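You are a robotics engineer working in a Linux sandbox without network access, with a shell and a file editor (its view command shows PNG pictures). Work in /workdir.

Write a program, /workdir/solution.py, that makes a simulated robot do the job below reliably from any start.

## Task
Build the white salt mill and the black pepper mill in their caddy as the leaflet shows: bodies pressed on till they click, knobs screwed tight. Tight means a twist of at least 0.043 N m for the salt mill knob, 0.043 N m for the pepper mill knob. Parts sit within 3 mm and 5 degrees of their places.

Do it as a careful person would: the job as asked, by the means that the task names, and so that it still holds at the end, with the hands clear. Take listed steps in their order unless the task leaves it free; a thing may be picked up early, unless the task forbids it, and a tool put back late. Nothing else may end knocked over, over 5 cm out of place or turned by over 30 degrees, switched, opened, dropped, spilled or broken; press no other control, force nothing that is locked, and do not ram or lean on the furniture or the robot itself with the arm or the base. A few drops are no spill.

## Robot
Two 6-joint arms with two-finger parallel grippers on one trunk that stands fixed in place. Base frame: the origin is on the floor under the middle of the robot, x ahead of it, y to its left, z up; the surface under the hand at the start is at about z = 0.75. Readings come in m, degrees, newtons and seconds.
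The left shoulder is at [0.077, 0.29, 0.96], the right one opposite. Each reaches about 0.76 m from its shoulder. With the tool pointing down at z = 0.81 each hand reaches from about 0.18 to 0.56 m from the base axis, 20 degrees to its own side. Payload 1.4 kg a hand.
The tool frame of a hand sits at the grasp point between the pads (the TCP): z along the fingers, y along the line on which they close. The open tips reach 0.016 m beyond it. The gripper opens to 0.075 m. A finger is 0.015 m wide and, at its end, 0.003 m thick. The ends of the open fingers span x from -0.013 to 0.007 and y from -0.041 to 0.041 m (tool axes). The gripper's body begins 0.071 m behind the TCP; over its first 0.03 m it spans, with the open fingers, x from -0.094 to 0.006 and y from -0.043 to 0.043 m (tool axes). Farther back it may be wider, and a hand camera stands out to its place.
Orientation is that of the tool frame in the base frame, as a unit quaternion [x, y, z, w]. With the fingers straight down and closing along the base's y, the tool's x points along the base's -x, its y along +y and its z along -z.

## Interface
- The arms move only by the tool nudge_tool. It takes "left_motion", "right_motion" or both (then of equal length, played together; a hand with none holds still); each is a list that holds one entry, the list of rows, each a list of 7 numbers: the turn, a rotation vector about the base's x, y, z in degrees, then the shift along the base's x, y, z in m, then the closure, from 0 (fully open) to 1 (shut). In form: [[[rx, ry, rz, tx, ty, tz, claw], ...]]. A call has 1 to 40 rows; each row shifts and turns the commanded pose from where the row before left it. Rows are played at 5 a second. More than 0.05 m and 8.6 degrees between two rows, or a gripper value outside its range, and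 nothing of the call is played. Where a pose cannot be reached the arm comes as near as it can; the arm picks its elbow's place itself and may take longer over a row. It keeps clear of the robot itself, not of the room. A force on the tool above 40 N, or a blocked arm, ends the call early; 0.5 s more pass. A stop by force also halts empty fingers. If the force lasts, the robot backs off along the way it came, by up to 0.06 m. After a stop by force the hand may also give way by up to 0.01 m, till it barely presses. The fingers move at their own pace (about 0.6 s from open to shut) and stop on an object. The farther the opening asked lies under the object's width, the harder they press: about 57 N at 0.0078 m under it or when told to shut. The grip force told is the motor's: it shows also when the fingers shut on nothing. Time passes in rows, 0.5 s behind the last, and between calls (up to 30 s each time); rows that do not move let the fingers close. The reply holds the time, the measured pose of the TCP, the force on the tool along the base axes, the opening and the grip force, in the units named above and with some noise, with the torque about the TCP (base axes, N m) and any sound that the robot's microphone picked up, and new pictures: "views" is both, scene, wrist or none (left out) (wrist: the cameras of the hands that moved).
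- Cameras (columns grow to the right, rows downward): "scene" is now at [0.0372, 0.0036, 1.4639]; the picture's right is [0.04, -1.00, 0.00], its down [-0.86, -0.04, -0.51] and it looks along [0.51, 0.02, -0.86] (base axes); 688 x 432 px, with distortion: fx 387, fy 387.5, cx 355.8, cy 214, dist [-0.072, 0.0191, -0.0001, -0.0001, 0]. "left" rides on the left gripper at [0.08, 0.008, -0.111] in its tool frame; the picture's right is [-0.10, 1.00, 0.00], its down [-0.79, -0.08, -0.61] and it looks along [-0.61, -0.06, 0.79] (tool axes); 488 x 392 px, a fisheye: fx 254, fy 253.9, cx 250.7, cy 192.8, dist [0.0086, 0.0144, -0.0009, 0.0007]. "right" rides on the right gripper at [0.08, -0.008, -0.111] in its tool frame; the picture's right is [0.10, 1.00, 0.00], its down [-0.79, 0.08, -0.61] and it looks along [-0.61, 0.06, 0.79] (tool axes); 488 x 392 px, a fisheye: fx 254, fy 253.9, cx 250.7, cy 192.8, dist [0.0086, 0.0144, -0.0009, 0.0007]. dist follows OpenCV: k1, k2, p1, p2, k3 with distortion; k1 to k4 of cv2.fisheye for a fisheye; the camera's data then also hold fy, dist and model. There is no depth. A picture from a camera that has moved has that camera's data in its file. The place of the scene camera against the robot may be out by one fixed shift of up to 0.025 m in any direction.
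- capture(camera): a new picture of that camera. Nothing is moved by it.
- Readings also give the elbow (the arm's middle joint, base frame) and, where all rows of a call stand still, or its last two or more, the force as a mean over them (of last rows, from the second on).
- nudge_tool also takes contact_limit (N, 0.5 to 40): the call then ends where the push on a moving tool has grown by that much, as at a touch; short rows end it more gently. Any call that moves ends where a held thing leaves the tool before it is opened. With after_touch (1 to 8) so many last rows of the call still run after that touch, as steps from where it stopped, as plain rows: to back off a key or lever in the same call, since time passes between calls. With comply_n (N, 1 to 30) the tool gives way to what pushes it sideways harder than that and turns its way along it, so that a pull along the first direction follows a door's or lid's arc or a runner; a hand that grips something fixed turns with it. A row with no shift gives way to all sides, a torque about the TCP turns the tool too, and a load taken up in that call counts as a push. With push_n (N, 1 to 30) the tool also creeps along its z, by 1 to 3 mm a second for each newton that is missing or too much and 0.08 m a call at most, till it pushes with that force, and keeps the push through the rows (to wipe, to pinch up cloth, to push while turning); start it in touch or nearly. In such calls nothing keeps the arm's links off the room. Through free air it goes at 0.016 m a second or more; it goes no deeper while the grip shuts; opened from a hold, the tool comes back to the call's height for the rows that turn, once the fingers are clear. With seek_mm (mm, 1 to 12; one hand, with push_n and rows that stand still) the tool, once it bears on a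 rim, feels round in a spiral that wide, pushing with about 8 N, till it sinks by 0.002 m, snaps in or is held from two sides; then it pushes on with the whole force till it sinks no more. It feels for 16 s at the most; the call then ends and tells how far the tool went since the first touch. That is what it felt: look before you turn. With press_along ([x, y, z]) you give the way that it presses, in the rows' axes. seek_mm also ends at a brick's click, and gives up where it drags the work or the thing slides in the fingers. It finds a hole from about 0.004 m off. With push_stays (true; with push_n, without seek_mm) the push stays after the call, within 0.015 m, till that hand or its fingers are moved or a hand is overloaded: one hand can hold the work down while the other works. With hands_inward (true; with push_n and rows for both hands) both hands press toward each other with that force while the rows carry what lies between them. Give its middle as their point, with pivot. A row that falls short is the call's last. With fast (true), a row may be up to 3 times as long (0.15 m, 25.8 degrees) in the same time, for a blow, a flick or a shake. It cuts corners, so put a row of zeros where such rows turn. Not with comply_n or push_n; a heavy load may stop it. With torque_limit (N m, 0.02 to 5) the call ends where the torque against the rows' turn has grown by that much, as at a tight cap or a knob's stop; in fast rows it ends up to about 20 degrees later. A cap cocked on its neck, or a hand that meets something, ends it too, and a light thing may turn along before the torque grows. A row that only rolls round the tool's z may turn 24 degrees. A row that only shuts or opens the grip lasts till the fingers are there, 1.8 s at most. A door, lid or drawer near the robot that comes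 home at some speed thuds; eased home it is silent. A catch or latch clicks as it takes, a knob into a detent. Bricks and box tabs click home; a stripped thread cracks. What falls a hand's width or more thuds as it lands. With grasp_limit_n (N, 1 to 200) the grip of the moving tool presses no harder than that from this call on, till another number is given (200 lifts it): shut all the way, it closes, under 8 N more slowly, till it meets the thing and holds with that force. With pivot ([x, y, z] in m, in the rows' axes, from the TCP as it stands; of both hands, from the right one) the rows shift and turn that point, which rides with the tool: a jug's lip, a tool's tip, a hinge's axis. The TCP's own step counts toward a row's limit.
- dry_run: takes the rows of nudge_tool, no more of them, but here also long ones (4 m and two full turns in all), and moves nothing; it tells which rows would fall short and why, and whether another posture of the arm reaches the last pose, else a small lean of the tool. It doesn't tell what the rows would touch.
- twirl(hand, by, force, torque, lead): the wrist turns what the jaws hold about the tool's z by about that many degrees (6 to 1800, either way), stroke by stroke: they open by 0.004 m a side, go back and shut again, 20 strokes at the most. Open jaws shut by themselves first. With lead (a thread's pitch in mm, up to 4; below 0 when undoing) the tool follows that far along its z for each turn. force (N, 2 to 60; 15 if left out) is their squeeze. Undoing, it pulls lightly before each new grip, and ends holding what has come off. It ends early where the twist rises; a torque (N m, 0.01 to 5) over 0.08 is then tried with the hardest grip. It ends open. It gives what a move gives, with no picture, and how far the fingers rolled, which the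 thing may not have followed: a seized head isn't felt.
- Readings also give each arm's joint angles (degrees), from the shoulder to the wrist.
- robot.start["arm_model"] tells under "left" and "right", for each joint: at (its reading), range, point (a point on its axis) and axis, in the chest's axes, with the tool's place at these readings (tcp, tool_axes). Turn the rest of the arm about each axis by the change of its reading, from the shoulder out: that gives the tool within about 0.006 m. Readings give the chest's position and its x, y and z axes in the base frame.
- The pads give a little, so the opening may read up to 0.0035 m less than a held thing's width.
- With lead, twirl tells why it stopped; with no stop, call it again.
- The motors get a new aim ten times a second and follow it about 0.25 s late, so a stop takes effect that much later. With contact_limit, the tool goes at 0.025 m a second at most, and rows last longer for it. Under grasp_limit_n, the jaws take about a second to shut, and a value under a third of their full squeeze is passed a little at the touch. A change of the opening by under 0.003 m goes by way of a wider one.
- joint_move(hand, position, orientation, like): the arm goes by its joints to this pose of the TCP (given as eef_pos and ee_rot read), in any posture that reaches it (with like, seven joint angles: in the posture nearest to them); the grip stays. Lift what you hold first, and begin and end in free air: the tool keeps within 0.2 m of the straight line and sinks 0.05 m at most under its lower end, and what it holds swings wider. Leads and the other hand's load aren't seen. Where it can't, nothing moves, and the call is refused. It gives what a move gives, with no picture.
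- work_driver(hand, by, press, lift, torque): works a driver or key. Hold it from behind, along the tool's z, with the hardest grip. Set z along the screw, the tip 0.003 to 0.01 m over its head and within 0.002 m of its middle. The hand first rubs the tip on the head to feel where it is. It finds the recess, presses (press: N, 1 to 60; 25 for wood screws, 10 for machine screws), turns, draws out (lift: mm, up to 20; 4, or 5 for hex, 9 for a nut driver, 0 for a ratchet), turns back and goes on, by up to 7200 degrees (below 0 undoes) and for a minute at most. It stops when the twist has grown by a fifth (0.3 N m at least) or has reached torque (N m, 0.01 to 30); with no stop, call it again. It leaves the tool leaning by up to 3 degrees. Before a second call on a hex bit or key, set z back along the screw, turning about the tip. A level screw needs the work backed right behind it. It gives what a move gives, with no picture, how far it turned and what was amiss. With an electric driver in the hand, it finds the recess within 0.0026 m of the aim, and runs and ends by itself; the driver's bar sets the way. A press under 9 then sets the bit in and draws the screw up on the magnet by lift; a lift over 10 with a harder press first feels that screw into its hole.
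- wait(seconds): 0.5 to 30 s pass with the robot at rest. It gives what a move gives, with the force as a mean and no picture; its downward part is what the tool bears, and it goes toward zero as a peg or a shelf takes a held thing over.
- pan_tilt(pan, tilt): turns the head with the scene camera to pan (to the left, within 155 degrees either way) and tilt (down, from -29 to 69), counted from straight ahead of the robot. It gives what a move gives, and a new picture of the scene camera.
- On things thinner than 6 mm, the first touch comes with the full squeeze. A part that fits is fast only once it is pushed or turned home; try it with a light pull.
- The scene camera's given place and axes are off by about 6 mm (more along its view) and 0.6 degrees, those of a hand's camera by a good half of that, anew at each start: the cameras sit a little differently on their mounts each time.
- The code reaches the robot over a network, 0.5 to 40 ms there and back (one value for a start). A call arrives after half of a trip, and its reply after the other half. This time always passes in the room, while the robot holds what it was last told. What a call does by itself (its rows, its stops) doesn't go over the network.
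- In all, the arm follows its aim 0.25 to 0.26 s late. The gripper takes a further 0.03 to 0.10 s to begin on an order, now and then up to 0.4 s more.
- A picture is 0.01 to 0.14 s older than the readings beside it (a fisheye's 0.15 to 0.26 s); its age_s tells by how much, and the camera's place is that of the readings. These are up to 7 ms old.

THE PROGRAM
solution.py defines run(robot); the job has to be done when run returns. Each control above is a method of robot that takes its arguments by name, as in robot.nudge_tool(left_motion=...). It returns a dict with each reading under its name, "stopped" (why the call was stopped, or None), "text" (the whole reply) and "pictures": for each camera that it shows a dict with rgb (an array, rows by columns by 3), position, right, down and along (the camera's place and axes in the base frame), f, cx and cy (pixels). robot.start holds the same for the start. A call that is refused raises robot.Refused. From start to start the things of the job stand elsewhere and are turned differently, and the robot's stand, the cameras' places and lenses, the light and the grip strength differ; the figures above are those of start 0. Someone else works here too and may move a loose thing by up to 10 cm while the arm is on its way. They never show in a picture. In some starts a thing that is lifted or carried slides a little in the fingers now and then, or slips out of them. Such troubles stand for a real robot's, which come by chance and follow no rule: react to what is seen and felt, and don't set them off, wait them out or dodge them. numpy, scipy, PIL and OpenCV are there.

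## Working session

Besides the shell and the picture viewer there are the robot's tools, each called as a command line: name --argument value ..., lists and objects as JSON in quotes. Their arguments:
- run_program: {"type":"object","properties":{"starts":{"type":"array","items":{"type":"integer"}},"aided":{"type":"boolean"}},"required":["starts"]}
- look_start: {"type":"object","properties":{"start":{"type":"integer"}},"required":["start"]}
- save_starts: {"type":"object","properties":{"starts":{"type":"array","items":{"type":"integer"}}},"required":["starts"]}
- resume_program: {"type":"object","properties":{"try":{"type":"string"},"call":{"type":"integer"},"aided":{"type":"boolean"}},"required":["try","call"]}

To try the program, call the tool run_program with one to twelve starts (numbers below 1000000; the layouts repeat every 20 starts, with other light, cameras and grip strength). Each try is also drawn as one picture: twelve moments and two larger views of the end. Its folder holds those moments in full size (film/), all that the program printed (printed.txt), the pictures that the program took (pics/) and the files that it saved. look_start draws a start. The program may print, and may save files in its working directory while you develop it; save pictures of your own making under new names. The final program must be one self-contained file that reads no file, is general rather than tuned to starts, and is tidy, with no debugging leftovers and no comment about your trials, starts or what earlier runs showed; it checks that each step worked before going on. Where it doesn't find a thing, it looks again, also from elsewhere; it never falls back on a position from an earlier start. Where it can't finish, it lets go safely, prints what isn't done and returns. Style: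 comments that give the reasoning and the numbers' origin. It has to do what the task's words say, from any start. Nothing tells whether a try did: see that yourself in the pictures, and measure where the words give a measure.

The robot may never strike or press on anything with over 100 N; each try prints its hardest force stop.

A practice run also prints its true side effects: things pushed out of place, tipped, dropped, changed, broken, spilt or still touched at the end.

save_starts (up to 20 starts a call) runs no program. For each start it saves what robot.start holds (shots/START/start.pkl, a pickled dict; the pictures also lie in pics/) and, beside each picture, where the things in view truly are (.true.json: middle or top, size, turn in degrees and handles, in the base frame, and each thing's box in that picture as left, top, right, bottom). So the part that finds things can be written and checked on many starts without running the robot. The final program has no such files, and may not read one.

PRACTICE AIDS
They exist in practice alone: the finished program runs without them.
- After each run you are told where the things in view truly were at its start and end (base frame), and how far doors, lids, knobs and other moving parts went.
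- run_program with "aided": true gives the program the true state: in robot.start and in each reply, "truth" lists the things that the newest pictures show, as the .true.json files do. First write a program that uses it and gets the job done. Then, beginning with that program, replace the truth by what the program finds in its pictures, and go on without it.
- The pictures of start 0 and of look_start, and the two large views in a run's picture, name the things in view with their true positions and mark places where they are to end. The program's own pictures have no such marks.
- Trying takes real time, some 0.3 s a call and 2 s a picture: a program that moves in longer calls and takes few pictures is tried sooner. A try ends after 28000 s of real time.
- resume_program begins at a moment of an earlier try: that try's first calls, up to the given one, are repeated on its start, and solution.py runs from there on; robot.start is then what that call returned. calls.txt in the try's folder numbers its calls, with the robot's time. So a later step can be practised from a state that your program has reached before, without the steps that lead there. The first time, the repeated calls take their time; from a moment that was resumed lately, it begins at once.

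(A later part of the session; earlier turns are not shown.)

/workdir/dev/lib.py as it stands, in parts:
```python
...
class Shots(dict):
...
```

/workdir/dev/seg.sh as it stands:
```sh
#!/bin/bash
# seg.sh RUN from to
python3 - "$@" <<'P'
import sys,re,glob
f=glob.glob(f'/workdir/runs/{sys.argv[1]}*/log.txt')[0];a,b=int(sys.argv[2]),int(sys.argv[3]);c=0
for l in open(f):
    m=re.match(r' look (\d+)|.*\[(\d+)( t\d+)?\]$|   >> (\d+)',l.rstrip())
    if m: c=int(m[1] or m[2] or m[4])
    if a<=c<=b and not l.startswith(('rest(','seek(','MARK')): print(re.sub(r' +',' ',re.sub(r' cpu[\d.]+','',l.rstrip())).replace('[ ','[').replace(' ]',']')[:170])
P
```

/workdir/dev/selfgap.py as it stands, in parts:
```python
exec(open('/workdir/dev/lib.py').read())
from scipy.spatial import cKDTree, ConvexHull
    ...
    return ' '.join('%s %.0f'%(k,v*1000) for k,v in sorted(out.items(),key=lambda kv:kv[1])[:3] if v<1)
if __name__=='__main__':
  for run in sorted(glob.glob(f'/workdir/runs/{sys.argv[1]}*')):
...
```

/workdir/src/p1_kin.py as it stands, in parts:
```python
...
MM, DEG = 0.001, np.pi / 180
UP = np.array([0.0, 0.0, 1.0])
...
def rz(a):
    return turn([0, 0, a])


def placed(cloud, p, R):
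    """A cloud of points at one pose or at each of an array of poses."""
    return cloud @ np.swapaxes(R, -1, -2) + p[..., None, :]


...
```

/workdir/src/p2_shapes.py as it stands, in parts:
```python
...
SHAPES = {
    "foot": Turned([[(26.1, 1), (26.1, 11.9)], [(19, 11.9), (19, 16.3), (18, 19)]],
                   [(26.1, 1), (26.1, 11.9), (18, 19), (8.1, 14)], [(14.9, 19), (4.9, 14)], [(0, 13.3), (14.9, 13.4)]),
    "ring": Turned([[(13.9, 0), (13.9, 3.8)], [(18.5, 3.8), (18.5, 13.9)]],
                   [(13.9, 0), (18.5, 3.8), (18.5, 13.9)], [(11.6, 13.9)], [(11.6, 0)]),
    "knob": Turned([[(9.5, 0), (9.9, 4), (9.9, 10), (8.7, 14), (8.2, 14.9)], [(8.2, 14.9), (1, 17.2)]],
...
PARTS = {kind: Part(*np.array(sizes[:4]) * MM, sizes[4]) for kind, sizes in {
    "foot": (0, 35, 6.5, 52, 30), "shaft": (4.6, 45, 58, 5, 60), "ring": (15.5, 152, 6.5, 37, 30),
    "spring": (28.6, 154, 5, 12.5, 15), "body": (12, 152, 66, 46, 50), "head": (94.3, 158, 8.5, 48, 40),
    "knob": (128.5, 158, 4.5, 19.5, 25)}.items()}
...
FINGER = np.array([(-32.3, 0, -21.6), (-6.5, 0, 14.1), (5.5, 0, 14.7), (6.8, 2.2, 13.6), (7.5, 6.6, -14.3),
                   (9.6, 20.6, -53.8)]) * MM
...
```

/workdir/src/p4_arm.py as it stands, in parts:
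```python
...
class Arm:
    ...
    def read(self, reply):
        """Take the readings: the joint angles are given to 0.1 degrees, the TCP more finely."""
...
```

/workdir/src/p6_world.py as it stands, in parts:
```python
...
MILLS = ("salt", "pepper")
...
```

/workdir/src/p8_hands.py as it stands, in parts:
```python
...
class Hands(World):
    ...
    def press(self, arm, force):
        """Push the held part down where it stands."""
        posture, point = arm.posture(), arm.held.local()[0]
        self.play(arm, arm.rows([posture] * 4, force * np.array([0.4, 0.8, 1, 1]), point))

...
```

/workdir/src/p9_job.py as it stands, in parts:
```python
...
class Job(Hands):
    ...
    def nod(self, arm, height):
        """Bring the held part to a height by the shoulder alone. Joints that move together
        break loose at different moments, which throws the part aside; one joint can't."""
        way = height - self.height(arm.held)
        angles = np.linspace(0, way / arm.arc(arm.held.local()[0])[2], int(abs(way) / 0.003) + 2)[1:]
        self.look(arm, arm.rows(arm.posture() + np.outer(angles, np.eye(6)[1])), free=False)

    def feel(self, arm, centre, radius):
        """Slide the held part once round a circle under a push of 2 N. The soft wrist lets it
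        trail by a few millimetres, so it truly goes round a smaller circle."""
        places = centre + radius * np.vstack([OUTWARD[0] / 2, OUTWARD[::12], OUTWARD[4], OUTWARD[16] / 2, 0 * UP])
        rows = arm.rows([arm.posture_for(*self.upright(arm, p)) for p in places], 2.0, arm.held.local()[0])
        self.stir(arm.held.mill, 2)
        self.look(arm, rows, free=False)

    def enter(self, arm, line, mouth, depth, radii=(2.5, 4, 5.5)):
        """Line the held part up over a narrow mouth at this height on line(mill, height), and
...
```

```bash
cd /workdir && for f in runs/024*/log.txt; do python3 - $f <<'E'
import sys,re
L=open(sys.argv[1]).read().split('\n');st=sys.argv[1].split('start')[1][:3]
looks=[i for i,l in enumerate(L) if l.startswith(' look')]
def short(l): return re.sub(r' +',' ',l.split()[1]+' '+l[l.index('lag'):].split('cpu')[1][3:]).replace('[ ','[')[:135]
for i,l in enumerate(L):
    if 'SLIDE' in l:
        a=[k for k in looks if k<i][-1];b=[k for k in looks if k>i][:2]
        print(st,l.strip());[print('     ',short(L[k])) for k in [a]+b]
E
done
```

```text
131 SLIDE salt spring [ 4.9 -0.   5. ]
      127 ssp:56 | salt spring err [0.7 3.5 0.2] tilt 0/0.2 inhand [2.4 -0.1 16.2] rel [-1. 0. 68.8]
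      128 ssp:81 | salt spring err [-0.1 3. -7. ] tilt 0/0.5 inhand [2.1 0.5 15.6] rel [0. 0. 33.8]
      130 ssp:55 | salt spring err [2.1 3.4 0.1] tilt 0/0.0 rel [-1. 0. 28.8]
131 SLIDE pepper body [-1.3  0.  -2.7]
      247 pri:37 pbo:33 | pepper body err [3.2 7.3 -3.7] tilt 3/0.6 inhand [17.3 -3.9 30. ] rel [-2. -6. 155.5]
      249 pbo:58 | pepper body err [6.4 9.5 -2.9] tilt 3/1.9 inhand [17.9 -3.5 29.3] rel [-3. -5. 89.5]
      250 pri:9 pbo:59 | pepper body err [6.3 9.9 -2.3] tilt 1/0.4 inhand [17.9 -3.9 29.7] rel [-7. -7. 38.5]
131 SLIDE salt knob [-1.4  0.  -1.4]
      381 skn:75 | salt knob err [5.2 16.1 0.6] tilt 0/0.0
      386 skn:83 | salt knob err [4.5 14.2 1.1] tilt 2/1.5 inhand [12.7 -3.4 -1.4]
      387 skn:87 | salt knob err [4.3 11.4 1. ] tilt 1/0.4 inhand [10. -6.2 0.5] rel [1. 2. 160.9]
132 SLIDE salt foot [-1.1  0.  -1.6]
      15 sfo:72 | salt foot err [-8.9 4.4 0.5] tilt 0/0.0
      20 sfo:78 | salt foot err [-9. 4.3 1.7] tilt 0/1.0 inhand [-3.5 -5.4 19.9]
      21 sfo:76 | salt foot err [-9.6 3.9 0. ] tilt 0/0.6 inhand [-6.1 1.5 20. ]
133 SLIDE salt spring [-11.4   0.1  22.3]
      127 ssp:51 | salt spring err [4.2 1.8 -0.7] tilt 0/0.2 inhand [-0.2 3.9 12.9] rel [-1. -3. 113.8]
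      128 ssp:60 | salt spring err [4. 0.7 -25.6] tilt 1/0.5 inhand [-0.6 3.5 13. ] rel [0. -2. 71.8]
      129 ssp:45 | salt spring err [3.6 1.1 -25.7] tilt 1/0.4 inhand [-0.5 3.3 13.2] rel [-1. -1. 56.8]
133 SLIDE salt head [-2.5 -0.  -4.3]
      193 she:63 | salt head err [4.4 0.1 0. ] tilt 0/0.0
      197 she:63 | salt head err [3.6 -0.2 0.7] tilt 0/0.8 inhand [5. 0.2 6.5]
      198 she:64 | salt head err [2.9 0.2 0.8] tilt 1/0.8 inhand [4.2 0.5 7. ] rel [1. -1. 159.5]
134 SLIDE salt ring [ 1.9  0.  -5.7]
      76 sri:82 | salt ring err [-0.5 0.5 -0. ] tilt 0/0.0
      80 sri:84 | salt ring err [-0.9 0.7 0.8] tilt 1/1.2 inhand [-3.4 -1. 14.2]
      82 sri:81 phe:25 | salt ring err [0.4 0. 0.8] tilt 1/0.4 inhand [-4.1 -0.3 14. ] rel [-2. 1. 149.6]
134 SLIDE salt spring [ 3.2  0.  -7.3]
      109 ssp:74 | salt spring err [-1. 0. -0.3] tilt 0/0.0
      114 ssp:74 | salt spring err [0. -0.4 7.2] tilt 0/1.3 inhand [-2.4 -0. 13.6]
      116 ssp:75 phe:29 | salt spring err [1.3 0.5 7.5] tilt 2/0.8 inhand [-3.3 -0.7 13.3] rel [-2. -1. 147.8]
135 SLIDE pepper spring [-1.5 -0.  -1.4]
      205 psp:59 | pepper spring err [-6.3 3.3 -2. ] tilt 2/2.3 inhand [1.9 -6.5 13.3]
      206 psp:77 | pepper spring err [-10.2 0.7 1.4] tilt 1/0.4 inhand [-1.2 -6.6 17.5] rel [-2. 2. 152.8]
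      207 psp:83 | pepper spring err [-10.8 0.8 2.2] tilt 1/0.5 inhand [-0.9 -7.1 18.2] rel [0. 3. 145.8]
137 SLIDE salt spring [-9.7 -0.  21.9]
      137 ssp:68 | salt spring err [9.6 -0.5 -1.1] tilt 0/0.1 inhand [-0.6 9.8 14.7] rel [0. -1. 70.8]
      138 | salt spring err [9.3 -0.6 -25.2] tilt 1/0.2 inhand [-0.7 9.6 14.5] rel [0. -1. 34.8]
      140 ssp:68 | salt spring err [10.7 -1.2 -0. ] tilt 0/0.0 rel [0. -1. 28.8]
138 SLIDE salt ring [-3.5  0.2  7.2]
      170 sri:47 | salt ring err [-0.4 -1. 5.6] tilt 2/0.5 inhand [-5. 0.4 20.6] rel [1. 2. 19.6]
      171 sri:63 | salt ring err [0.6 -0.9 -1.1] tilt 2/2.2 inhand [-5.4 -0.6 21.3] rel [-1. 2. 157.6]
      174 sri:21 | salt ring err [1.2 3.2 0.3] tilt 3/0.7 inhand [-3.8 -1.2 23.5]
138 SLIDE salt head [-3.5 -0.  -3.6]
      297 she:69 | salt head err [0.7 2.3 0. ] tilt 0/0.0
      302 she:72 | salt head err [1.3 2.6 0.4] tilt 1/1.2 inhand [0.8 -1.4 7.7]
      303 she:66 | salt head err [0.3 2.3 0.4] tilt 1/0.6 inhand [-0.1 -1.9 8.6] rel [0. -3. 155.5]
139 SLIDE salt spring [3.9 0.  4.5]
      142 ssp:75 | salt spring err [5. 3.3 -0.9] tilt 1/0.1 inhand [8.4 -4.1 10.4] rel [-1. 0. 70.8]
      143 ssh:36 ssp:80 | salt spring err [5.6 2.9 -6.7] tilt 1/0.1 inhand [8.8 -3.7 10.5] rel [-2. 0. 32.8]
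      145 ssp:73 | salt spring err [3.4 3.6 -0.2] tilt 0/0.0 rel [-1. 0. 28.8]
```

```bash
cd /workdir && dev/seg.sh 024_start128 33 66 | cut -c1-150; echo; dev/seg.sh 024_start135 30 52 | cut -c1-150
```

```text
 look 34 r [-0.7 -0.1 -0.8] [-0.1 0.1 0.1] lag0.4 w50.7 pfo:81 | pepper foot err [9.1 -0.2 0.1] tilt 1/0.6 inhand [6.1 5.7 8.9]
carry(right) [34 t110]
 look 35 r [0.1 -1. -1.2] [-0.1 -0. -0.] lag0.6 w50.7 pfo:83 | pepper foot err [9.4 -2.2 -0.8] tilt 1/0.7 inhand [7.1 4.5 7.6]
enter(right) [35 t114]
 look 36 r [0.4 0.7 -0.1] [-0. -0.1 0.1] lag0.2 w50.7 pfo:73 | pepper foot err [9.5 -2.1 -0.6] tilt 0/0.2 inhand [7.2 4.4 7.6]
 steer 1 [-0.2 0.1 -0.9] [-0.4 -0.4 0.3]
nod(right) [37 t117]
 look 38 r [0.4 -0.7 0.1] [0. -0.1 -0.2] lag-0.0 w50.7 pfo:68 | pepper foot err [9.6 -1.7 -0.2] tilt 0/0.4 inhand [7.5 4.1 7.9]
feel(right) [38 t119]
 look 39 r [-0.2 0.5 -0.7] [0.1 0. 0.] lag1.3 w50.7 pfo:69 | pepper foot err [9.6 -2.3 -0.3] tilt 1/0.5 inhand [7.5 4.7 7.9]
feel(right) [39 t124]
 look 40 r [0.2 0.2 -0.1] [0.1 -0. -0.] lag0.3 w50.7 pfo:68 | pepper foot err [9.7 -2.4 -0.4] tilt 0/0.2 inhand [7.4 4.8 7.8]
feel(right) [40 t128]
 look 41 r [-0.2 -0. -0.2] [0. 0.1 -0.] lag1.5 w50.7 pfo:67 | pepper foot err [9.1 -1.7 -0.4] tilt 1/0.4 inhand [7.1 3.9 8.]
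nod(right) [41 t133]
 look 42 r [0.2 -0.9 0.6] [-0.1 -0. -0.] lag0.4 w50.7 pfo:77 | pepper foot err [9.4 -1.8 -0.6] tilt 1/0.6 inhand [7.2 4.1 7.6]
 steer 2 [-0.2 -0.4 -1.7] [0.2 -0.2 -0.]
nod(right) [44 t138]
 look 45 r [0.6 -0.4 0.1] [0. -0.1 -0.1] lag-0.0 w50.7 pfo:68 | pepper foot err [9.8 -2.3 -0.5] tilt 1/0.3 inhand [7.5 4.7 7.7]
feel(right) [45 t139]
 look 46 r [-0.2 0.6 -0.5] [0. 0.1 0.1] lag0.1 w50.7 pfo:68 | pepper foot err [9.7 -2.4 -0.4] tilt 0/0.1 inhand [7.4 4.8 7.8]
feel(right) [46 t144]
 look 47 r [-0. 0.5 -0.1] [0. -0. 0.1] lag1.1 w50.7 pfo:68 | pepper foot err [9.8 -2.5 -0.5] tilt 1/0.4 inhand [7.4 4.9 7.8]
feel(right) [47 t148]
 look 48 r [0. -0.3 0.] [0. 0. -0.1] lag0.3 w50.7 pfo:68 | pepper foot err [10. -2.5 -0.5] tilt 0/0.2 inhand [7.6 5. 7.7]
nod(right) [48 t153]
 look 49 r [-0.4 -0.4 -0.3] [-0.1 0.1 -0.] lag0.4 w50.7 pfo:75 | pepper foot err [9.8 -1.8 -0.4] tilt 1/0.9 inhand [7.6 4.2 7.7]
 steer 1 [0.7 0.3 1.2] [0.5 -0.6 -0.8]
nod(right) [50 t157]
 look 51 r [0.9 -0.5 0.8] [0. -0.2 -0.1] lag0.3 w50.7 pfo:60 | pepper foot err [9.3 -1.6 -0.6] tilt 1/0.4 inhand [7.2 3.8 7.8]
feel(right) [51 t159]
 look 52 r [-0.5 1.6 -0.5] [0. 0. 0.4] lag-0.1 w50.7 pfo:68 | pepper foot err [9.9 -2.4 -0.4] tilt 0/0.2 inhand [7.6 4.9 7.8]
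feel(right) [52 t164]
 look 53 r [0.2 -1.1 -0.] [0. 0. -0.2] lag0.7 w50.6 pfo:66 | pepper foot err [9.3 -1.8 -0.5] tilt 1/0.5 inhand [7.2 4.1 7.9]
feel(right) [53 t168]
 look 54 r [0. 0.1 -0.1] [-0. -0. -0.] lag0.1 w50.6 pfo:66 | pepper foot err [9.5 -1.8 -0.4] tilt 0/0.2 inhand [7.4 4.2 7.9]
nod(right) [54 t173]
 look 55 r [-0.1 -0.2 -0.1] [-0. 0. -0.] lag0.2 w50.6 pfo:73 | pepper foot err [9.1 -2.2 -0.3] tilt 1/0.6 inhand [6.9 4.5 8.]
 steer 4 [0.7 0.2 -0.] [0.4 -0.2 -0.6]
nod(right) [59 t180]
 look 60 r [0.4 -0.6 0.2] [-0. -0. -0.1] lag0.1 w50.6 pfo:67 | pepper foot err [9.6 -2.2 -0.7] tilt 0/0.3 inhand [7.3 4.5 7.6]
feel(right) [60 t182]
 look 61 r [-0.1 1.1 -0.3] [-0. -0. 0.2] lag0.1 w50.6 pfo:67 | pepper foot err [9.4 -2.2 -0.3] tilt 0/0.3 inhand [7.2 4.5 7.9]
feel(right) [61 t186]
 look 62 r [-0. -0.3 0.] [0.1 0. -0.1] lag0.3 w50.6 pfo:66 | pepper foot err [9. -1.7 -0.5] tilt 1/0.5 inhand [6.9 4. 7.9]
feel(right) [62 t191]
 look 63 r [0.1 0. 0.1] [0. -0. -0.] lag0.2 w50.6 pfo:67 | pepper foot err [9.7 -2.5 -0.5] tilt 0/0.4 inhand [7.3 4.9 7.8]
nod(right) [63 t196]
 look 64 r [-0.1 -0.5 -0.] [-0.1 0. -0.] lag0.4 w50.6 pfo:72 | pepper foot err [9.3 -1.7 -0.5] tilt 1/1.2 inhand [7.1 4. 7.7]
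 steer 3 [0.3 0.3 0.3] [0.1 -1. 0.9]

 look 30 l [0.1 0.2 -0.9] [0. 0. 0.] lag0.2 w62.4 sfo:80 | salt foot err [-8.2 0.4 -0.1] tilt 0/0.0
 done fit cpu 6
fit(pepper foot) [30 t88]
fetch(pepper foot) [30 t88]
take(right pepper foot) [30 t88]
surround right pepper foot lean 10 yaw 15 [30]
 look 32 r [-0.1 -1.1 0.] [0.1 -0.1 -0.] lag0.2 w75.0 pfo:79 | pepper foot err [-5.3 0.4 0.5] tilt 0/0.0
 look 33 r [1.1 0.7 -0.1] [0.2 -0.1 -0.] lag0.4 w75.0 pfo:83 | pepper foot err [-4.9 0.5 0.5] tilt 0/0.0
 steer 1 [0.7 0.1 -0.6] [0.2 0.3 0.3]
 look 36 r [-0.5 0.5 -0.3] [0. 0.1 0.1] lag0.4 w50.9 pfo:77 | pepper foot err [-4.7 1.1 -0.1] tilt 0/0.5 inhand [-3.1 -2.2 11.7]
carry(right) [36 t104]
 look 37 r [-0.6 0.5 0.2] [0.1 0.1 0.2] lag-0.0 w50.9 pfo:77 | pepper foot err [-7.6 1.9 -0.2] tilt 1/1.0 inhand [-1.9 -7.1 11.4]
enter(right) [37 t108]
 look 38 r [-0.1 0.6 -0.1] [0.2 0. 0.] lag0.1 w50.9 pfo:61 | pepper foot err [-7.4 1.9 -1.] tilt 0/0.1 inhand [-2. -6.9 10.5]
 steer 2 [-0.1 0. -0.8] [-0.1 -0.8 -0.]
nod(right) [40 t113]
 look 41 r [0.7 -0.4 0.4] [-0. -0.1 -0.] lag-0.0 w50.9 pfo:67 | pepper foot err [-7.5 1.5 -1.1] tilt 1/0.7 inhand [-2.3 -6.7 10.5]
feel(right) [41 t115]
 look 42 r [-0.2 -0.4 -0.8] [-0. 0.1 -0.] lag0.6 w50.9 pfo:63 | pepper foot err [-8. 1.2 0.1] tilt 0/0.1 inhand [-2.7 -6.9 11.7]
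feel(right) [42 t119]
 look 43 r [0.1 0.1 -0.1] [0. -0. 0.] lag0.7 w50.9 pfo:65 | pepper foot err [-8.7 1.9 0.] tilt 0/0.3 inhand [-2.6 -7.8 11.5]
feel(right) [43 t124]
 look 44 r [-0. -0.1 -0.1] [0. 0. 0.] lag0.9 w50.9 pfo:63 | pepper foot err [-8.5 1.4 -0.1] tilt 0/0.4 inhand [-2.9 -7.5 11.4]
nod(right) [44 t128]
 look 45 r [-0. -0.2 -0.3] [-0. 0. -0.] lag0.3 w50.9 pfo:63 | pepper foot err [-8.2 1.3 -1.3] tilt 1/0.8 inhand [-3. -7.2 10.3]
 steer 3 [-0.4 0.3 0.2] [0. -0.2 -0.2]
nod(right) [48 t134]
 look 49 r [0.8 -0.1 1.] [0. -0.1 0.] lag0.2 w50.9 pfo:62 | pepper foot err [-7.9 1.1 -0.] tilt 0/0.6 inhand [-2.7 -6.8 11.4]
feel(right) [49 t136]
 look 50 r [-0.4 0.2 -0.7] [0. 0.1 0.1] lag1.0 w50.9 pfo:65 | pepper foot err [-8.6 1.9 0.2] tilt 0/0.4 inhand [-2.5 -7.9 11.6]
feel(right) [50 t140]
 look 51 r [-0. 0.1 -0.1] [0. 0. -0.] lag0.7 w50.9 pfo:65 | pepper foot err [-8.5 1.5 -0.] tilt 0/0.3 inhand [-2.7 -7.5 11.4]
feel(right) [51 t145]
 look 52 r [-0. -0. -0.] [0. 0. -0.] lag0.9 w50.9 pfo:66 | pepper foot err [-8.9 1.8 0.] tilt 0/0.3 inhand [-2.8 -8. 11.5]
nod(right) [52 t149]
```

```bash
cd /workdir && cat > dev/ent.py <<'E'
# for each enter(): believed and true place of the held part relative to its target, after each look
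exec(open('/workdir/dev/lib.py').read())
import re
np.set_printoptions(precision=1)
def rel(sh):
    n=sh['held'];mill,kind=n.split();T=sh['truth'];B=sh['things']
    p,R=B[n];u=T[n];h=SHAPES[kind].height
    if kind=='foot':
        w=np.r_[SHAPES['caddy'].wells[MILLS.index(mill)],SHAPES['caddy'].floor]
        b=B['caddy'][0]+B['caddy'][1]@w;c=T['caddy'];t=np.r_[c['centre'][:2],.75]+rz(c['yaw']*DEG)@w
    else: b=B[mill+' foot'][0];t=np.array(T[mill+' foot']['centre'])-UP*.0095
    return (p-b)*1000,(u['centre']-R[:,2]*h/2-t)*1000,u['tilt'],u['call']==sh['call']
if __name__=='__main__':
  run,kind=sys.argv[1:3]
  for f in sorted(glob.glob(f'/workdir/runs/{run}*/log.txt')):
    S=Shots(f.split('/')[-2]);op=None;out='';ent=False
    for l in open(f):
        if l.startswith(('enter(','nod(','feel(','press(')): op=l[0];ent=True
        if l.startswith(('leave','SETBACK')):
            if out: print(f.split('start')[1][:3],out,'X' if l[0]=='S' else '')
            out='';ent=False
        if ent and l.startswith(' look'):
            sh=S[int(l.split()[1])]
            if sh['held'] and sh['held'].endswith(kind) and len(out)<int(sys.argv[3]):
                b,t,tilt,new=rel(sh)
                if not out: out=sh['held'][0]+str(sh['call'])
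                if op!='e' or '-e' in sys.argv: out+=' %s(%.0f,%.0f,%.1f|%.0f,%.0f,%.1f t%d)'%(op,*b,*t,tilt)
E
python3 dev/ent.py 024 foot 150
```

```text
128 s20 n(0,1,5.9|1,1,6.1 t1) f(-0,0,2.4|-1,1,3.1 t0) 
128 p36 n(-0,-0,4.9|-1,-1,5.1 t0) f(-0,-0,4.8|-1,-1,5.1 t1) f(-0,-0,4.7|-1,-1,5.1 t0) f(0,-1,4.7|-0,-2,5.1 t1) n(4,0,16.5|3,-1,17.1 t1) n(-0,-0,4.6|-1,-1,5.1 t1) X
128 p107 n(0,-1,1.9|-1,-1,2.1 t0) 
129 s22 n(-1,1,4.2|-0,1,5.1 t1) f(-1,0,3.7|-0,0,4.1 t0) 
129 p35 n(-0,-0,2.4|-1,-0,3.1 t1) 
130 s23 n(-1,1,4.0|-0,1,4.1 t1) f(-1,2,3.9|-0,1,4.1 t0) f(-1,1,3.9|-1,1,4.1 t0) f(-0,1,3.9|1,0,4.1 t0) n(3,-2,14.3|3,-3,14.1 t1) n(-1,1,4.0|-1,0,4.1 t0) f(-1,1,4.0|-1,0,4.1 t0) 
130 p45 n(-1,-0,3.1|-1,-1,4.1 t1) 
131 s21 n(-0,0,3.7|-1,1,4.1 t1) 
131 p35 n(-0,0,2.5|-1,-0,3.1 t0) 
132 s22 n(-1,0,4.1|-1,1,4.1 t0) f(-1,0,2.3|-1,1,2.1 t0) 
132 p37 n(-4,-1,7.0|-5,-1,8.1 t0) f(-3,-0,6.7|-3,-1,7.1 t1) f(-1,0,2.1|-1,-0,3.1 t1) 
133 s26 n(-1,0,4.1|-1,1,4.1 t1) f(-1,0,3.9|-1,1,4.1 t0) 
133 p41 n(0,0,3.5|-1,1,4.1 t1) 
134 s21 n(-1,0,2.8|-1,0,3.1 t1) 
134 p35 n(0,-0,2.8|-0,-1,3.1 t1) 
135 s23 n(-1,-0,3.7|-1,0,4.1 t1) 
135 p38 n(0,-0,4.0|0,-0,5.1 t1) f(0,0,4.2|0,1,4.1 t0) f(-0,-0,4.1|0,-0,4.1 t0) f(0,-0,4.0|0,-0,4.1 t0) n(3,3,13.8|2,3,15.1 t1) n(-0,-1,6.1|-1,-0,6.1 t0) f(-0,0,4.3|0,-0,4.1 t0) X
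135 p106 n(-1,-1,3.7|-1,1,5.1 t1) 
136 s22 n(-2,-1,7.1|-2,-0,7.1 t1) f(-0,0,1.9|-1,1,2.1 t1) 
136 p39 n(-0,0,2.4|-2,0,3.1 t1) 
137 s22 n(-0,0,1.4|-0,0,2.1 t1) 
137 p38 n(-1,-0,2.5|-1,-1,3.1 t0) 
138 s39 n(-1,-0,3.2|-0,-1,3.1 t1) 
138 p51 n(-0,-0,4.5|-0,0,5.1 t1) f(0,0,2.7|-0,-0,4.1 t0) 
139 s21 n(0,-0,4.0|1,0,4.1 t1) f(-1,-0,3.9|-0,-0,4.1 t0) f(-0,-1,4.0|-0,-1,4.1 t0) f(-0,-0,4.1|-0,-0,4.1 t0) n(4,-2,17.6|4,-2,18.1 t2) n(-0,-1,3.8|-0,-1,4.1 t0) 
139 p45 n(-1,0,6.0|-1,1,6.1 t1) f(-1,-1,2.1|-1,-0,2.1 t0) 
```

```bash
cd /workdir && cat > dev/gripz.py <<'E'
exec(open('/workdir/dev/lib.py').read())
from collections import defaultdict
D=defaultdict(list)
for f in sorted(glob.glob(f'/workdir/runs/{sys.argv[1]}*/log.txt')):
    S=Shots(f.split('/')[-2]);last=None
    C=sorted(S)
    for i,c in enumerate(C):
        sh=S[c]
        if sh['held'] and sh['held']!=last and i+1<len(C) and S[C[i+1]]['held']:
            sh=S[C[i+1]];p,R=sh['things'][sh['held']];o,A=sh['tool'];k=sh['held'].split()[1]
            z=((placed(FINGER,o,A)-p)@R[:,2]).min()
            lean=np.degrees(np.arctan2((A.T@R[:,2])[0],-(A.T@R[:,2])[2]))
            D[k].append('%s:%.1f(%d)'%(f.split('start')[1][1:3],(z-PARTS[k].grip)*1000,round(lean/5)*5))
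        last=sh['held']
for k,v in D.items(): print(k,' '.join(v))
E
python3 dev/gripz.py 024
```

```text
foot 28:0.1(-40) 28:-2.4(-20) 28:0.8(-30) 29:-1.8(0) 29:-0.6(0) 30:-1.5(-45) 30:-0.7(0) 31:-1.2(-5) 31:-0.0(-15) 32:0.6(-35) 32:-0.1(-20) 33:-0.9(-25) 33:3.9(-20) 34:2.5(-10) 34:-0.6(-25) 35:-1.5(-5) 35:-1.4(-10) 35:4.3(-15) 36:0.3(-10) 36:-0.1(-30) 37:0.9(0) 37:-0.1(-45) 38:-3.0(-35) 38:-0.6(-30) 38:-0.3(-10) 39:-1.1(-15) 39:0.9(-35)
shaft 28:1.0(-40) 28:0.9(-35) 29:1.0(-45) 29:0.3(-35) 30:-1.4(-45) 30:0.7(-40) 31:0.6(-40) 31:0.4(-30) 32:1.2(-30) 32:-6.6(-35) 33:0.8(-40) 33:0.3(-45) 34:-0.1(-40) 34:2.1(-40) 35:0.2(-35) 35:0.8(-40) 36:2.6(-30) 36:-0.8(-35) 37:0.2(-30) 37:-1.0(-20) 38:0.6(-15) 38:0.4(-10) 39:-4.0(-40) 39:0.1(-45)
ring 28:0.4(-50) 28:0.6(25) 29:1.6(25) 29:1.6(-50) 30:-0.2(25) 30:-2.3(25) 31:0.4(-50) 31:-0.2(25) 32:1.4(25) 32:-1.1(25) 33:0.9(25) 33:3.2(-50) 34:-1.2(20) 34:0.9(-50) 35:-4.3(20) 35:4.2(35) 36:-0.8(30) 36:0.3(-50) 37:1.2(20) 37:-0.7(-50) 38:-1.4(0) 38:-0.4(25) 38:-0.7(20) 38:3.5(20) 39:-0.5(25) 39:0.3(35)
spring 28:1.3(25) 28:0.6(-45) 29:-3.0(-45) 29:-0.9(25) 30:5.3(20) 30:1.1(25) 31:1.2(-45) 31:0.3(25) 32:-0.0(35) 32:0.3(-45) 33:-0.5(25) 33:0.1(-45) 34:-6.9(25) 34:-0.4(-45) 35:-1.8(25) 35:-1.8(-45) 36:0.3(25) 36:3.6(30) 37:1.7(25) 37:-1.2(25) 38:3.8(-45) 38:0.5(25) 39:2.2(-40) 39:0.5(35)
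body 28:-1.7(-30) 28:-1.0(-55) 29:-1.0(-15) 29:1.2(-20) 30:-1.6(-15) 30:-0.7(-20) 31:-1.7(-25) 31:-0.7(-15) 31:0.5(-25) 31:1.8(-50) 32:0.7(-25) 32:-0.7(-25) 33:-1.0(-25) 33:-0.1(-50) 34:-1.1(-15) 34:-1.8(-30) 35:-1.7(-15) 35:-0.7(-25) 36:0.2(-25) 36:-0.0(-35) 37:-1.9(-15) 37:-0.7(-45) 38:1.3(-30) 38:-0.5(-50) 39:-0.8(-30) 39:0.6(-40)
head 28:1.1(-35) 28:-1.9(-15) 28:0.3(-30) 28:-2.3(-30) 29:-0.4(-10) 29:-1.3(-10) 30:-2.4(-30) 30:0.6(-25) 31:1.2(-30) 31:-0.4(-25) 32:-4.5(-20) 32:0.3(-25) 33:0.4(-30) 33:-4.8(-50) 33:0.1(-20) 34:1.8(-25) 34:0.3(-15) 35:0.4(-20) 35:-1.6(-45) 36:2.2(-35) 36:-1.2(-45) 37:-2.2(-30) 37:1.6(-25) 38:-0.3(-45) 38:0.7(-10) 39:1.6(-40) 39:0.7(-35) 39:1.8(-45)
knob 28:3.8(-35) 28:-1.8(-40) 29:-2.7(-40) 29:1.6(-10) 30:-0.1(-15) 30:0.4(-15) 31:-3.8(-45) 31:-1.9(-10) 32:-2.7(-15) 32:-3.7(-20) 33:-0.0(-15) 33:-2.7(-20) 34:-0.2(-10) 34:-0.2(-15) 35:-0.5(-5) 35:-0.7(-5) 36:-0.2(-50) 36:1.8(-25) 37:0.1(-5) 37:-1.2(-25) 38:1.0(-40) 38:0.3(-15) 39:-0.5(-25) 39:-0.2(-35)
```

```bash
cd /workdir && python3 dev/ent.py 024 body 330; python3 dev/ent.py 024 ring 200
```

```text
128 s226 n(-3,-1,21.7|-2,-1,21.5 t1) n(-1,-0,13.3|-0,-0,12.5 t0) 
128 p247 n(-2,0,21.9|-2,0,22.5 t1) n(-0,-1,13.2|-0,-1,13.5 t1) 
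129 s161 n(-2,2,21.8|-2,2,22.5 t1) n(1,-1,15.1|1,-0,15.5 t0) 
129 p182 n(-3,-1,21.4|-3,-2,21.5 t1) n(-1,-0,13.4|0,0,13.5 t1) 
130 s166 n(-3,-2,20.8|-3,-1,20.5 t2) n(-1,-2,12.9|-0,-0,11.5 t0) 
130 p182 n(-3,-1,20.4|-2,-1,20.5 t2) n(-1,-1,12.3|-0,-0,11.5 t0) 
131 s158 n(-3,-2,20.8|-3,-2,20.5 t1) n(-0,-1,13.7|1,1,13.5 t0) 
131 p174 n(-0,-0,29.5|-1,-0,30.5 t3) f(-0,-1,29.5|-1,-1,30.5 t2) f(2,-1,29.9|-0,-2,30.5 t2) f(0,-2,29.9|-2,-3,30.5 t3) n(1,-1,36.1|-1,-3,36.5 t2) n(-0,1,29.7|-2,-1,30.5 t3) f(-0,0,30.0|-3,-2,30.5 t2) f(-0,-1,29.9|-3,-2,30.5 t2) f(-1,-3,29.8|-4,-6,30.5 t2) n(1,-1,37.7|-1,-3,38.5 t1) n(0,-0,29.4|-3,-2,30.5 t2) f(1,-0,30.0|-2,-2,30.5 t2) X
131 p250 n(-1,-1,26.7|-7,-8,30.5 t2) f(-3,-3,26.9|-8,-9,30.5 t2) f(-3,-4,27.5|-8,-10,30.5 t2) f(-2,-5,27.4|-6,-11,30.5 t2) n(-1,-4,35.3|-5,-9,37.5 t1) n(-2,-1,27.4|-7,-7,30.5 t2) f(-2,-3,27.8|-6,-7,30.5 t2) f(-1,-3,28.1|-6,-9,30.5 t3) f(-1,-3,28.4|-8,-10,30.5 t4) n(0,-2,36.6|-7,-8,39.5 t3) n(-0,-0,27.9|-6,-7,30.5 t3) f(-1,-1,28.1|-7,-7,30.5 t4) X
131 p320 n(-2,1,21.1|-2,1,21.5 t2) n(0,0,12.5|-0,0,12.5 t0) 
132 s169 n(-4,2,19.1|-3,2,19.5 t0) n(-1,1,12.6|-1,1,12.5 t1) 
132 p190 n(-2,-1,29.3|-2,-1,29.5 t1) f(-3,-2,29.7|-4,-1,29.5 t0) f(-3,-2,29.5|-2,-3,29.5 t0) f(-4,-2,29.5|-2,-2,29.5 t0) n(-3,-2,36.3|-2,-2,36.5 t0) n(-3,-2,28.8|-2,-2,29.5 t1) f(-3,-1,29.4|-1,-1,29.5 t0) f(-2,-2,29.5|-1,-2,29.5 t0) f(-4,-1,29.6|-2,-1,29.5 t0) n(-4,-1,34.8|-2,-2,34.5 t0) n(-4,-3,19.3|-2,-1,19.5 t0) n(-2,-1,12.3|-0,-0,12.5 t0) 
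133 s162 n(-4,1,19.7|-3,1,19.5 t1) n(-1,0,13.0|-0,0,12.5 t1) 
133 p185 n(-3,-2,19.8|-3,-2,19.5 t1) n(0,1,12.8|0,0,11.5 t0) 
134 s158 n(-2,1,21.3|-2,2,21.5 t1) n(-0,-0,13.8|0,-0,13.5 t0) 
134 p180 n(-1,-1,27.6|-2,-0,27.5 t1) f(-3,2,20.4|-3,1,20.5 t1) f(5,-0,17.6|4,0,18.5 t2) 
135 s230 n(-1,0,29.4|-3,1,29.5 t2) f(-2,1,29.2|-2,2,29.5 t1) f(-2,1,29.3|-2,2,29.5 t1) f(-3,2,29.3|-3,2,29.5 t1) n(-3,2,39.2|-3,1,40.5 t0) n(-2,2,21.7|-3,1,22.5 t2) n(-0,0,14.7|-1,-1,15.5 t0) 
135 p261 n(-2,-2,21.7|-2,-2,21.5 t1) n(-0,-0,13.2|1,1,13.5 t0) 
136 s159 n(-3,2,29.4|-3,3,29.5 t1) f(-3,2,29.5|-2,2,29.5 t0) f(-1,3,29.5|-1,3,29.5 t0) f(-1,3,29.6|-0,3,29.5 t0) n(1,2,35.5|1,2,35.5 t0) n(-0,-2,28.4|1,-2,28.5 t1) f(-3,2,21.0|-3,1,20.5 t1) f(-1,-0,13.5|-0,-1,13.5 t0) 
136 p191 n(-2,1,21.2|-3,1,21.5 t1) n(1,-1,16.1|1,-1,16.5 t0) 
137 s170 n(-0,-0,29.3|0,0,29.5 t1) f(-1,-1,29.3|-1,-1,29.5 t0) f(-3,1,24.2|-1,1,23.5 t1) f(-0,0,13.5|1,0,13.5 t0) 
137 p195 n(-2,-3,20.7|-1,-3,21.5 t1) n(1,1,12.9|-0,0,13.5 t0) 
138 s257 n(-3,-2,22.0|-3,-2,22.5 t1) n(-1,-0,13.4|0,-0,13.5 t0) 
138 p277 n(-4,-1,21.2|-2,-0,21.5 t1) n(1,-0,13.5|1,-0,13.5 t0) 
139 s175 n(-3,1,22.0|-2,2,22.5 t1) n(-1,-0,13.6|-0,0,13.5 t1) 
139 p191 n(4,3,28.9|2,2,29.5 t1) f(-2,-2,19.9|-2,-2,19.5 t1) f(0,-0,13.6|0,-1,13.5 t0) 
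128 s157 n(0,0,18.7|0,1,19.6 t0) f(-0,-0,18.9|-1,-0,19.6 t0) f(-0,-0,15.5|-1,-0,14.6 t0) 
128 p178 n(-1,0,15.6|-1,0,15.6 t1) 
128 s191 n(-1,-2,131.3|-0,-2,131.8 t3) n(1,2,111.6|2,1,111.8 t1) n(1,1,70.2|1,0,70.8 t1) n(1,1,34.4|1,0,35.8 t1) 
128 p208 n(-0,-0,133.6|-0,-0,132.8 t1) n(0,1,108.6|-0,1,108.8 t0) n(-1,0,68.3|-1,-0,68.8 t0) n(-0,-0,33.5|-1,-0,33.8 t1) 
129 s86 n(-0,1,14.9|0,1,15.6 t1) 
129 p104 n(0,-0,17.9|-0,-1,17.6 t0) f(-0,-1,16.9|-1,-2,16.6 t1) 
129 s119 n(-1,-1,135.1|-0,1,135.8 t1) n(0,1,110.8|-0,2,111.8 t1) n(0,-0,70.8|0,1,72.8 t1) n(0,-1,33.8|0,-0,35.8 t1) 
129 p145 n(-1,-1,129.7|-2,-2,130.8 t2) n(-1,0,110.2|-1,-0,110.8 t1) n(-0,-1,69.5|-1,-1,70.8 t0) n(-0,-0,33.8|-1,-1,35.8 t0) 
130 s90 n(-2,-1,19.0|-1,-1,19.6 t1) f(1,1,15.4|1,1,15.6 t0) 
130 p111 n(-1,-0,16.8|-1,-0,16.6 t1) 
130 s129 n(-1,3,129.2|-0,2,129.8 t1) n(-1,0,111.0|-0,0,111.8 t1) n(-1,0,69.3|-0,0,69.8 t1) n(-0,-1,30.7|-0,-1,31.8 t1) 
130 p145 n(-0,0,132.6|-0,-0,133.8 t2) n(0,0,110.5|-0,0,111.8 t1) n(-1,0,68.5|-1,1,69.8 t1) n(-1,0,33.0|-2,-0,33.8 t1) 
131 s83 n(1,-1,18.7|1,1,19.6 t1) f(-1,-0,18.8|-0,2,19.6 t1) f(-0,-1,15.4|0,1,15.6 t1) 
131 p106 n(-1,-1,15.4|-0,-1,15.6 t1) 
131 s120 n(-1,0,131.8|-2,-0,131.8 t0) n(0,-0,109.0|-0,-1,108.8 t0) n(-0,-0,68.7|-1,-0,68.8 t0) n(-0,-1,26.5|-0,-0,33.8 t0) 
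131 p140 n(-1,-0,131.0|-0,-1,130.8 t3) n(0,1,112.5|1,0,112.8 t2) n(-1,-1,68.6|-1,-2,69.8 t2) n(-1,1,32.9|-0,0,33.8 t2) 
132 s94 n(-1,1,17.4|-1,0,17.6 t0) f(-0,1,15.2|-0,0,15.6 t1) 
132 p113 n(-1,-1,16.3|-0,-0,16.6 t2) 
132 s131 n(-0,-0,130.2|-1,-0,130.8 t1) n(-1,-0,110.8|-2,0,111.8 t1) n(-0,1,68.5|-1,1,69.8 t1) n(-1,-1,31.7|-2,-0,32.8 t1) 
132 p149 n(-1,-0,129.9|-0,-1,129.8 t2) n(0,-0,111.4|0,0,110.8 t0) n(-0,-0,71.6|0,-0,71.8 t0) n(-1,0,32.2|0,-0,32.8 t0) 
133 s91 n(-1,0,14.6|-1,0,15.6 t1) 
133 p109 n(0,-0,17.0|-1,-0,17.6 t0) 
133 s123 n(-1,-0,131.6|-1,-2,132.8 t2) n(-0,-1,112.8|-1,-3,113.8 t0) n(1,-1,45.9|0,-2,71.8 t1) n(-1,0,30.8|-1,-1,56.8 t1) 
133 p139 n(-2,-4,130.5|-3,-4,129.8 t5) n(0,1,113.1|0,1,112.8 t3) n(-1,-1,68.7|-2,-1,67.8 t4) n(-0,-0,31.8|-1,-0,31.8 t4) 
134 s86 n(-1,1,15.7|-0,1,15.6 t1) 
134 p101 n(0,0,18.9|-1,-1,19.6 t1) f(0,-0,15.0|-0,-1,14.6 t1) 
134 s117 n(-0,1,132.0|-1,0,124.8 t4) n(1,0,109.7|-0,0,102.8 t3) n(0,1,70.2|-0,0,62.8 t3) n(-0,1,35.8|-1,1,28.8 t3) 
134 p137 n(0,-1,132.4|-1,-1,131.8 t2) n(-1,-0,108.4|-2,-0,107.8 t1) n(-1,1,69.8|-1,0,69.8 t1) n(-0,1,33.4|-1,0,33.8 t1) 
135 s156 n(-0,-0,17.2|-0,-1,17.6 t1) f(-0,-0,16.2|-0,-0,16.6 t1) 
135 p175 n(-1,0,15.5|-0,-0,15.6 t0) 
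135 s190 n(-1,2,132.5|-2,2,132.8 t2) n(-1,1,109.4|-0,1,110.8 t0) n(-1,1,70.2|-0,1,70.8 t0) n(-1,1,32.4|-1,1,33.8 t1) 
135 p207 n(0,-1,133.4|2,-0,131.8 t2) n(-2,0,109.4|0,2,107.8 t1) n(-1,1,71.5|2,2,70.8 t1) n(-1,0,32.3|1,2,31.8 t1) 
136 s88 n(-1,1,15.6|0,1,14.6 t0) 
136 p106 n(0,-0,18.9|-2,1,19.6 t0) f(0,0,17.2|-1,1,15.6 t0) f(0,-0,15.4|-1,-0,15.6 t0) 
136 s120 n(0,2,131.0|1,3,131.8 t1) n(0,-4,111.4|1,-2,112.8 t1) n(1,1,69.9|1,2,70.8 t0) n(1,0,33.6|1,2,34.8 t0) 
136 p140 n(-1,1,131.9|-0,0,131.8 t2) n(-1,1,110.3|0,1,110.8 t1) n(-1,1,69.5|-1,1,69.8 t1) n(0,-1,33.7|1,-1,34.8 t1) 
137 s92 n(-1,1,15.7|-1,0,16.6 t2) 
137 p109 n(1,1,19.0|0,1,19.6 t0) f(-1,-0,18.9|-1,-0,19.6 t0) f(-1,1,18.1|-1,1,16.6 t0) f(-1,1,18.3|-1,1,16.6 t0) n(3,-2,27.3|1,-1,27.6 t1) n(-0,0,16.0|-0,1,16.6 t0) 
137 s132 n(-2,-0,132.8|-0,-2,133.8 t2) n(1,-0,111.8|1,-1,112.8 t1) n(-0,-0,69.4|-0,-1,70.8 t0) n(-1,-0,9.3|0,-1,34.8 t1) 
137 p149 n(-2,-2,131.7|-3,-1,132.8 t2) n(1,-0,110.8|-1,-0,111.8 t1) n(-1,-0,71.2|-2,0,72.8 t1) n(0,-0,33.2|-2,-0,34.8 t1) 
138 s113 n(0,0,18.8|-0,1,16.6 t2) f(0,0,18.6|0,1,16.6 t2) f(1,-0,18.7|0,-1,15.6 t1) f(1,-0,18.8|-0,0,16.6 t2) n(3,-0,28.0|3,0,25.6 t2) n(0,0,18.6|-0,0,16.6 t2) f(1,0,18.8|1,0,16.6 t2) f(1,-0,18.5|0,0,15.6 t2) X
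138 s190 n(-1,0,15.6|-1,-0,15.6 t0) 
138 p208 n(-1,0,16.0|-1,-0,15.6 t1) 
138 s222 n(-1,1,132.7|-2,-1,132.8 t2) n(3,-1,112.9|2,-2,113.8 t0) n(1,1,72.1|-1,-1,72.8 t0) n(0,1,33.2|-1,-1,33.8 t0) 
138 p240 n(-0,0,132.0|-0,1,131.8 t2) n(-1,-0,109.0|-1,-1,109.8 t1) n(0,-0,70.3|-0,0,70.8 t1) n(-0,-0,33.5|-1,-0,32.8 t1) 
139 s102 n(-1,0,15.2|-0,0,15.6 t1) 
139 p121 n(-1,-0,14.9|-1,-1,15.6 t1) 
139 s137 n(0,0,132.3|-0,0,132.8 t1) n(0,0,110.1|-1,1,110.8 t1) n(-0,-0,69.6|-1,0,70.8 t1) n(-1,-0,25.8|-2,-0,32.8 t1) 
139 p154 n(-1,-2,127.7|-2,-2,127.8 t2) n(-2,1,107.3|-2,-0,106.8 t1) n(-2,-0,65.7|-3,-2,65.8 t0) n(-2,-0,31.5|-2,-2,31.8 t0) 
```

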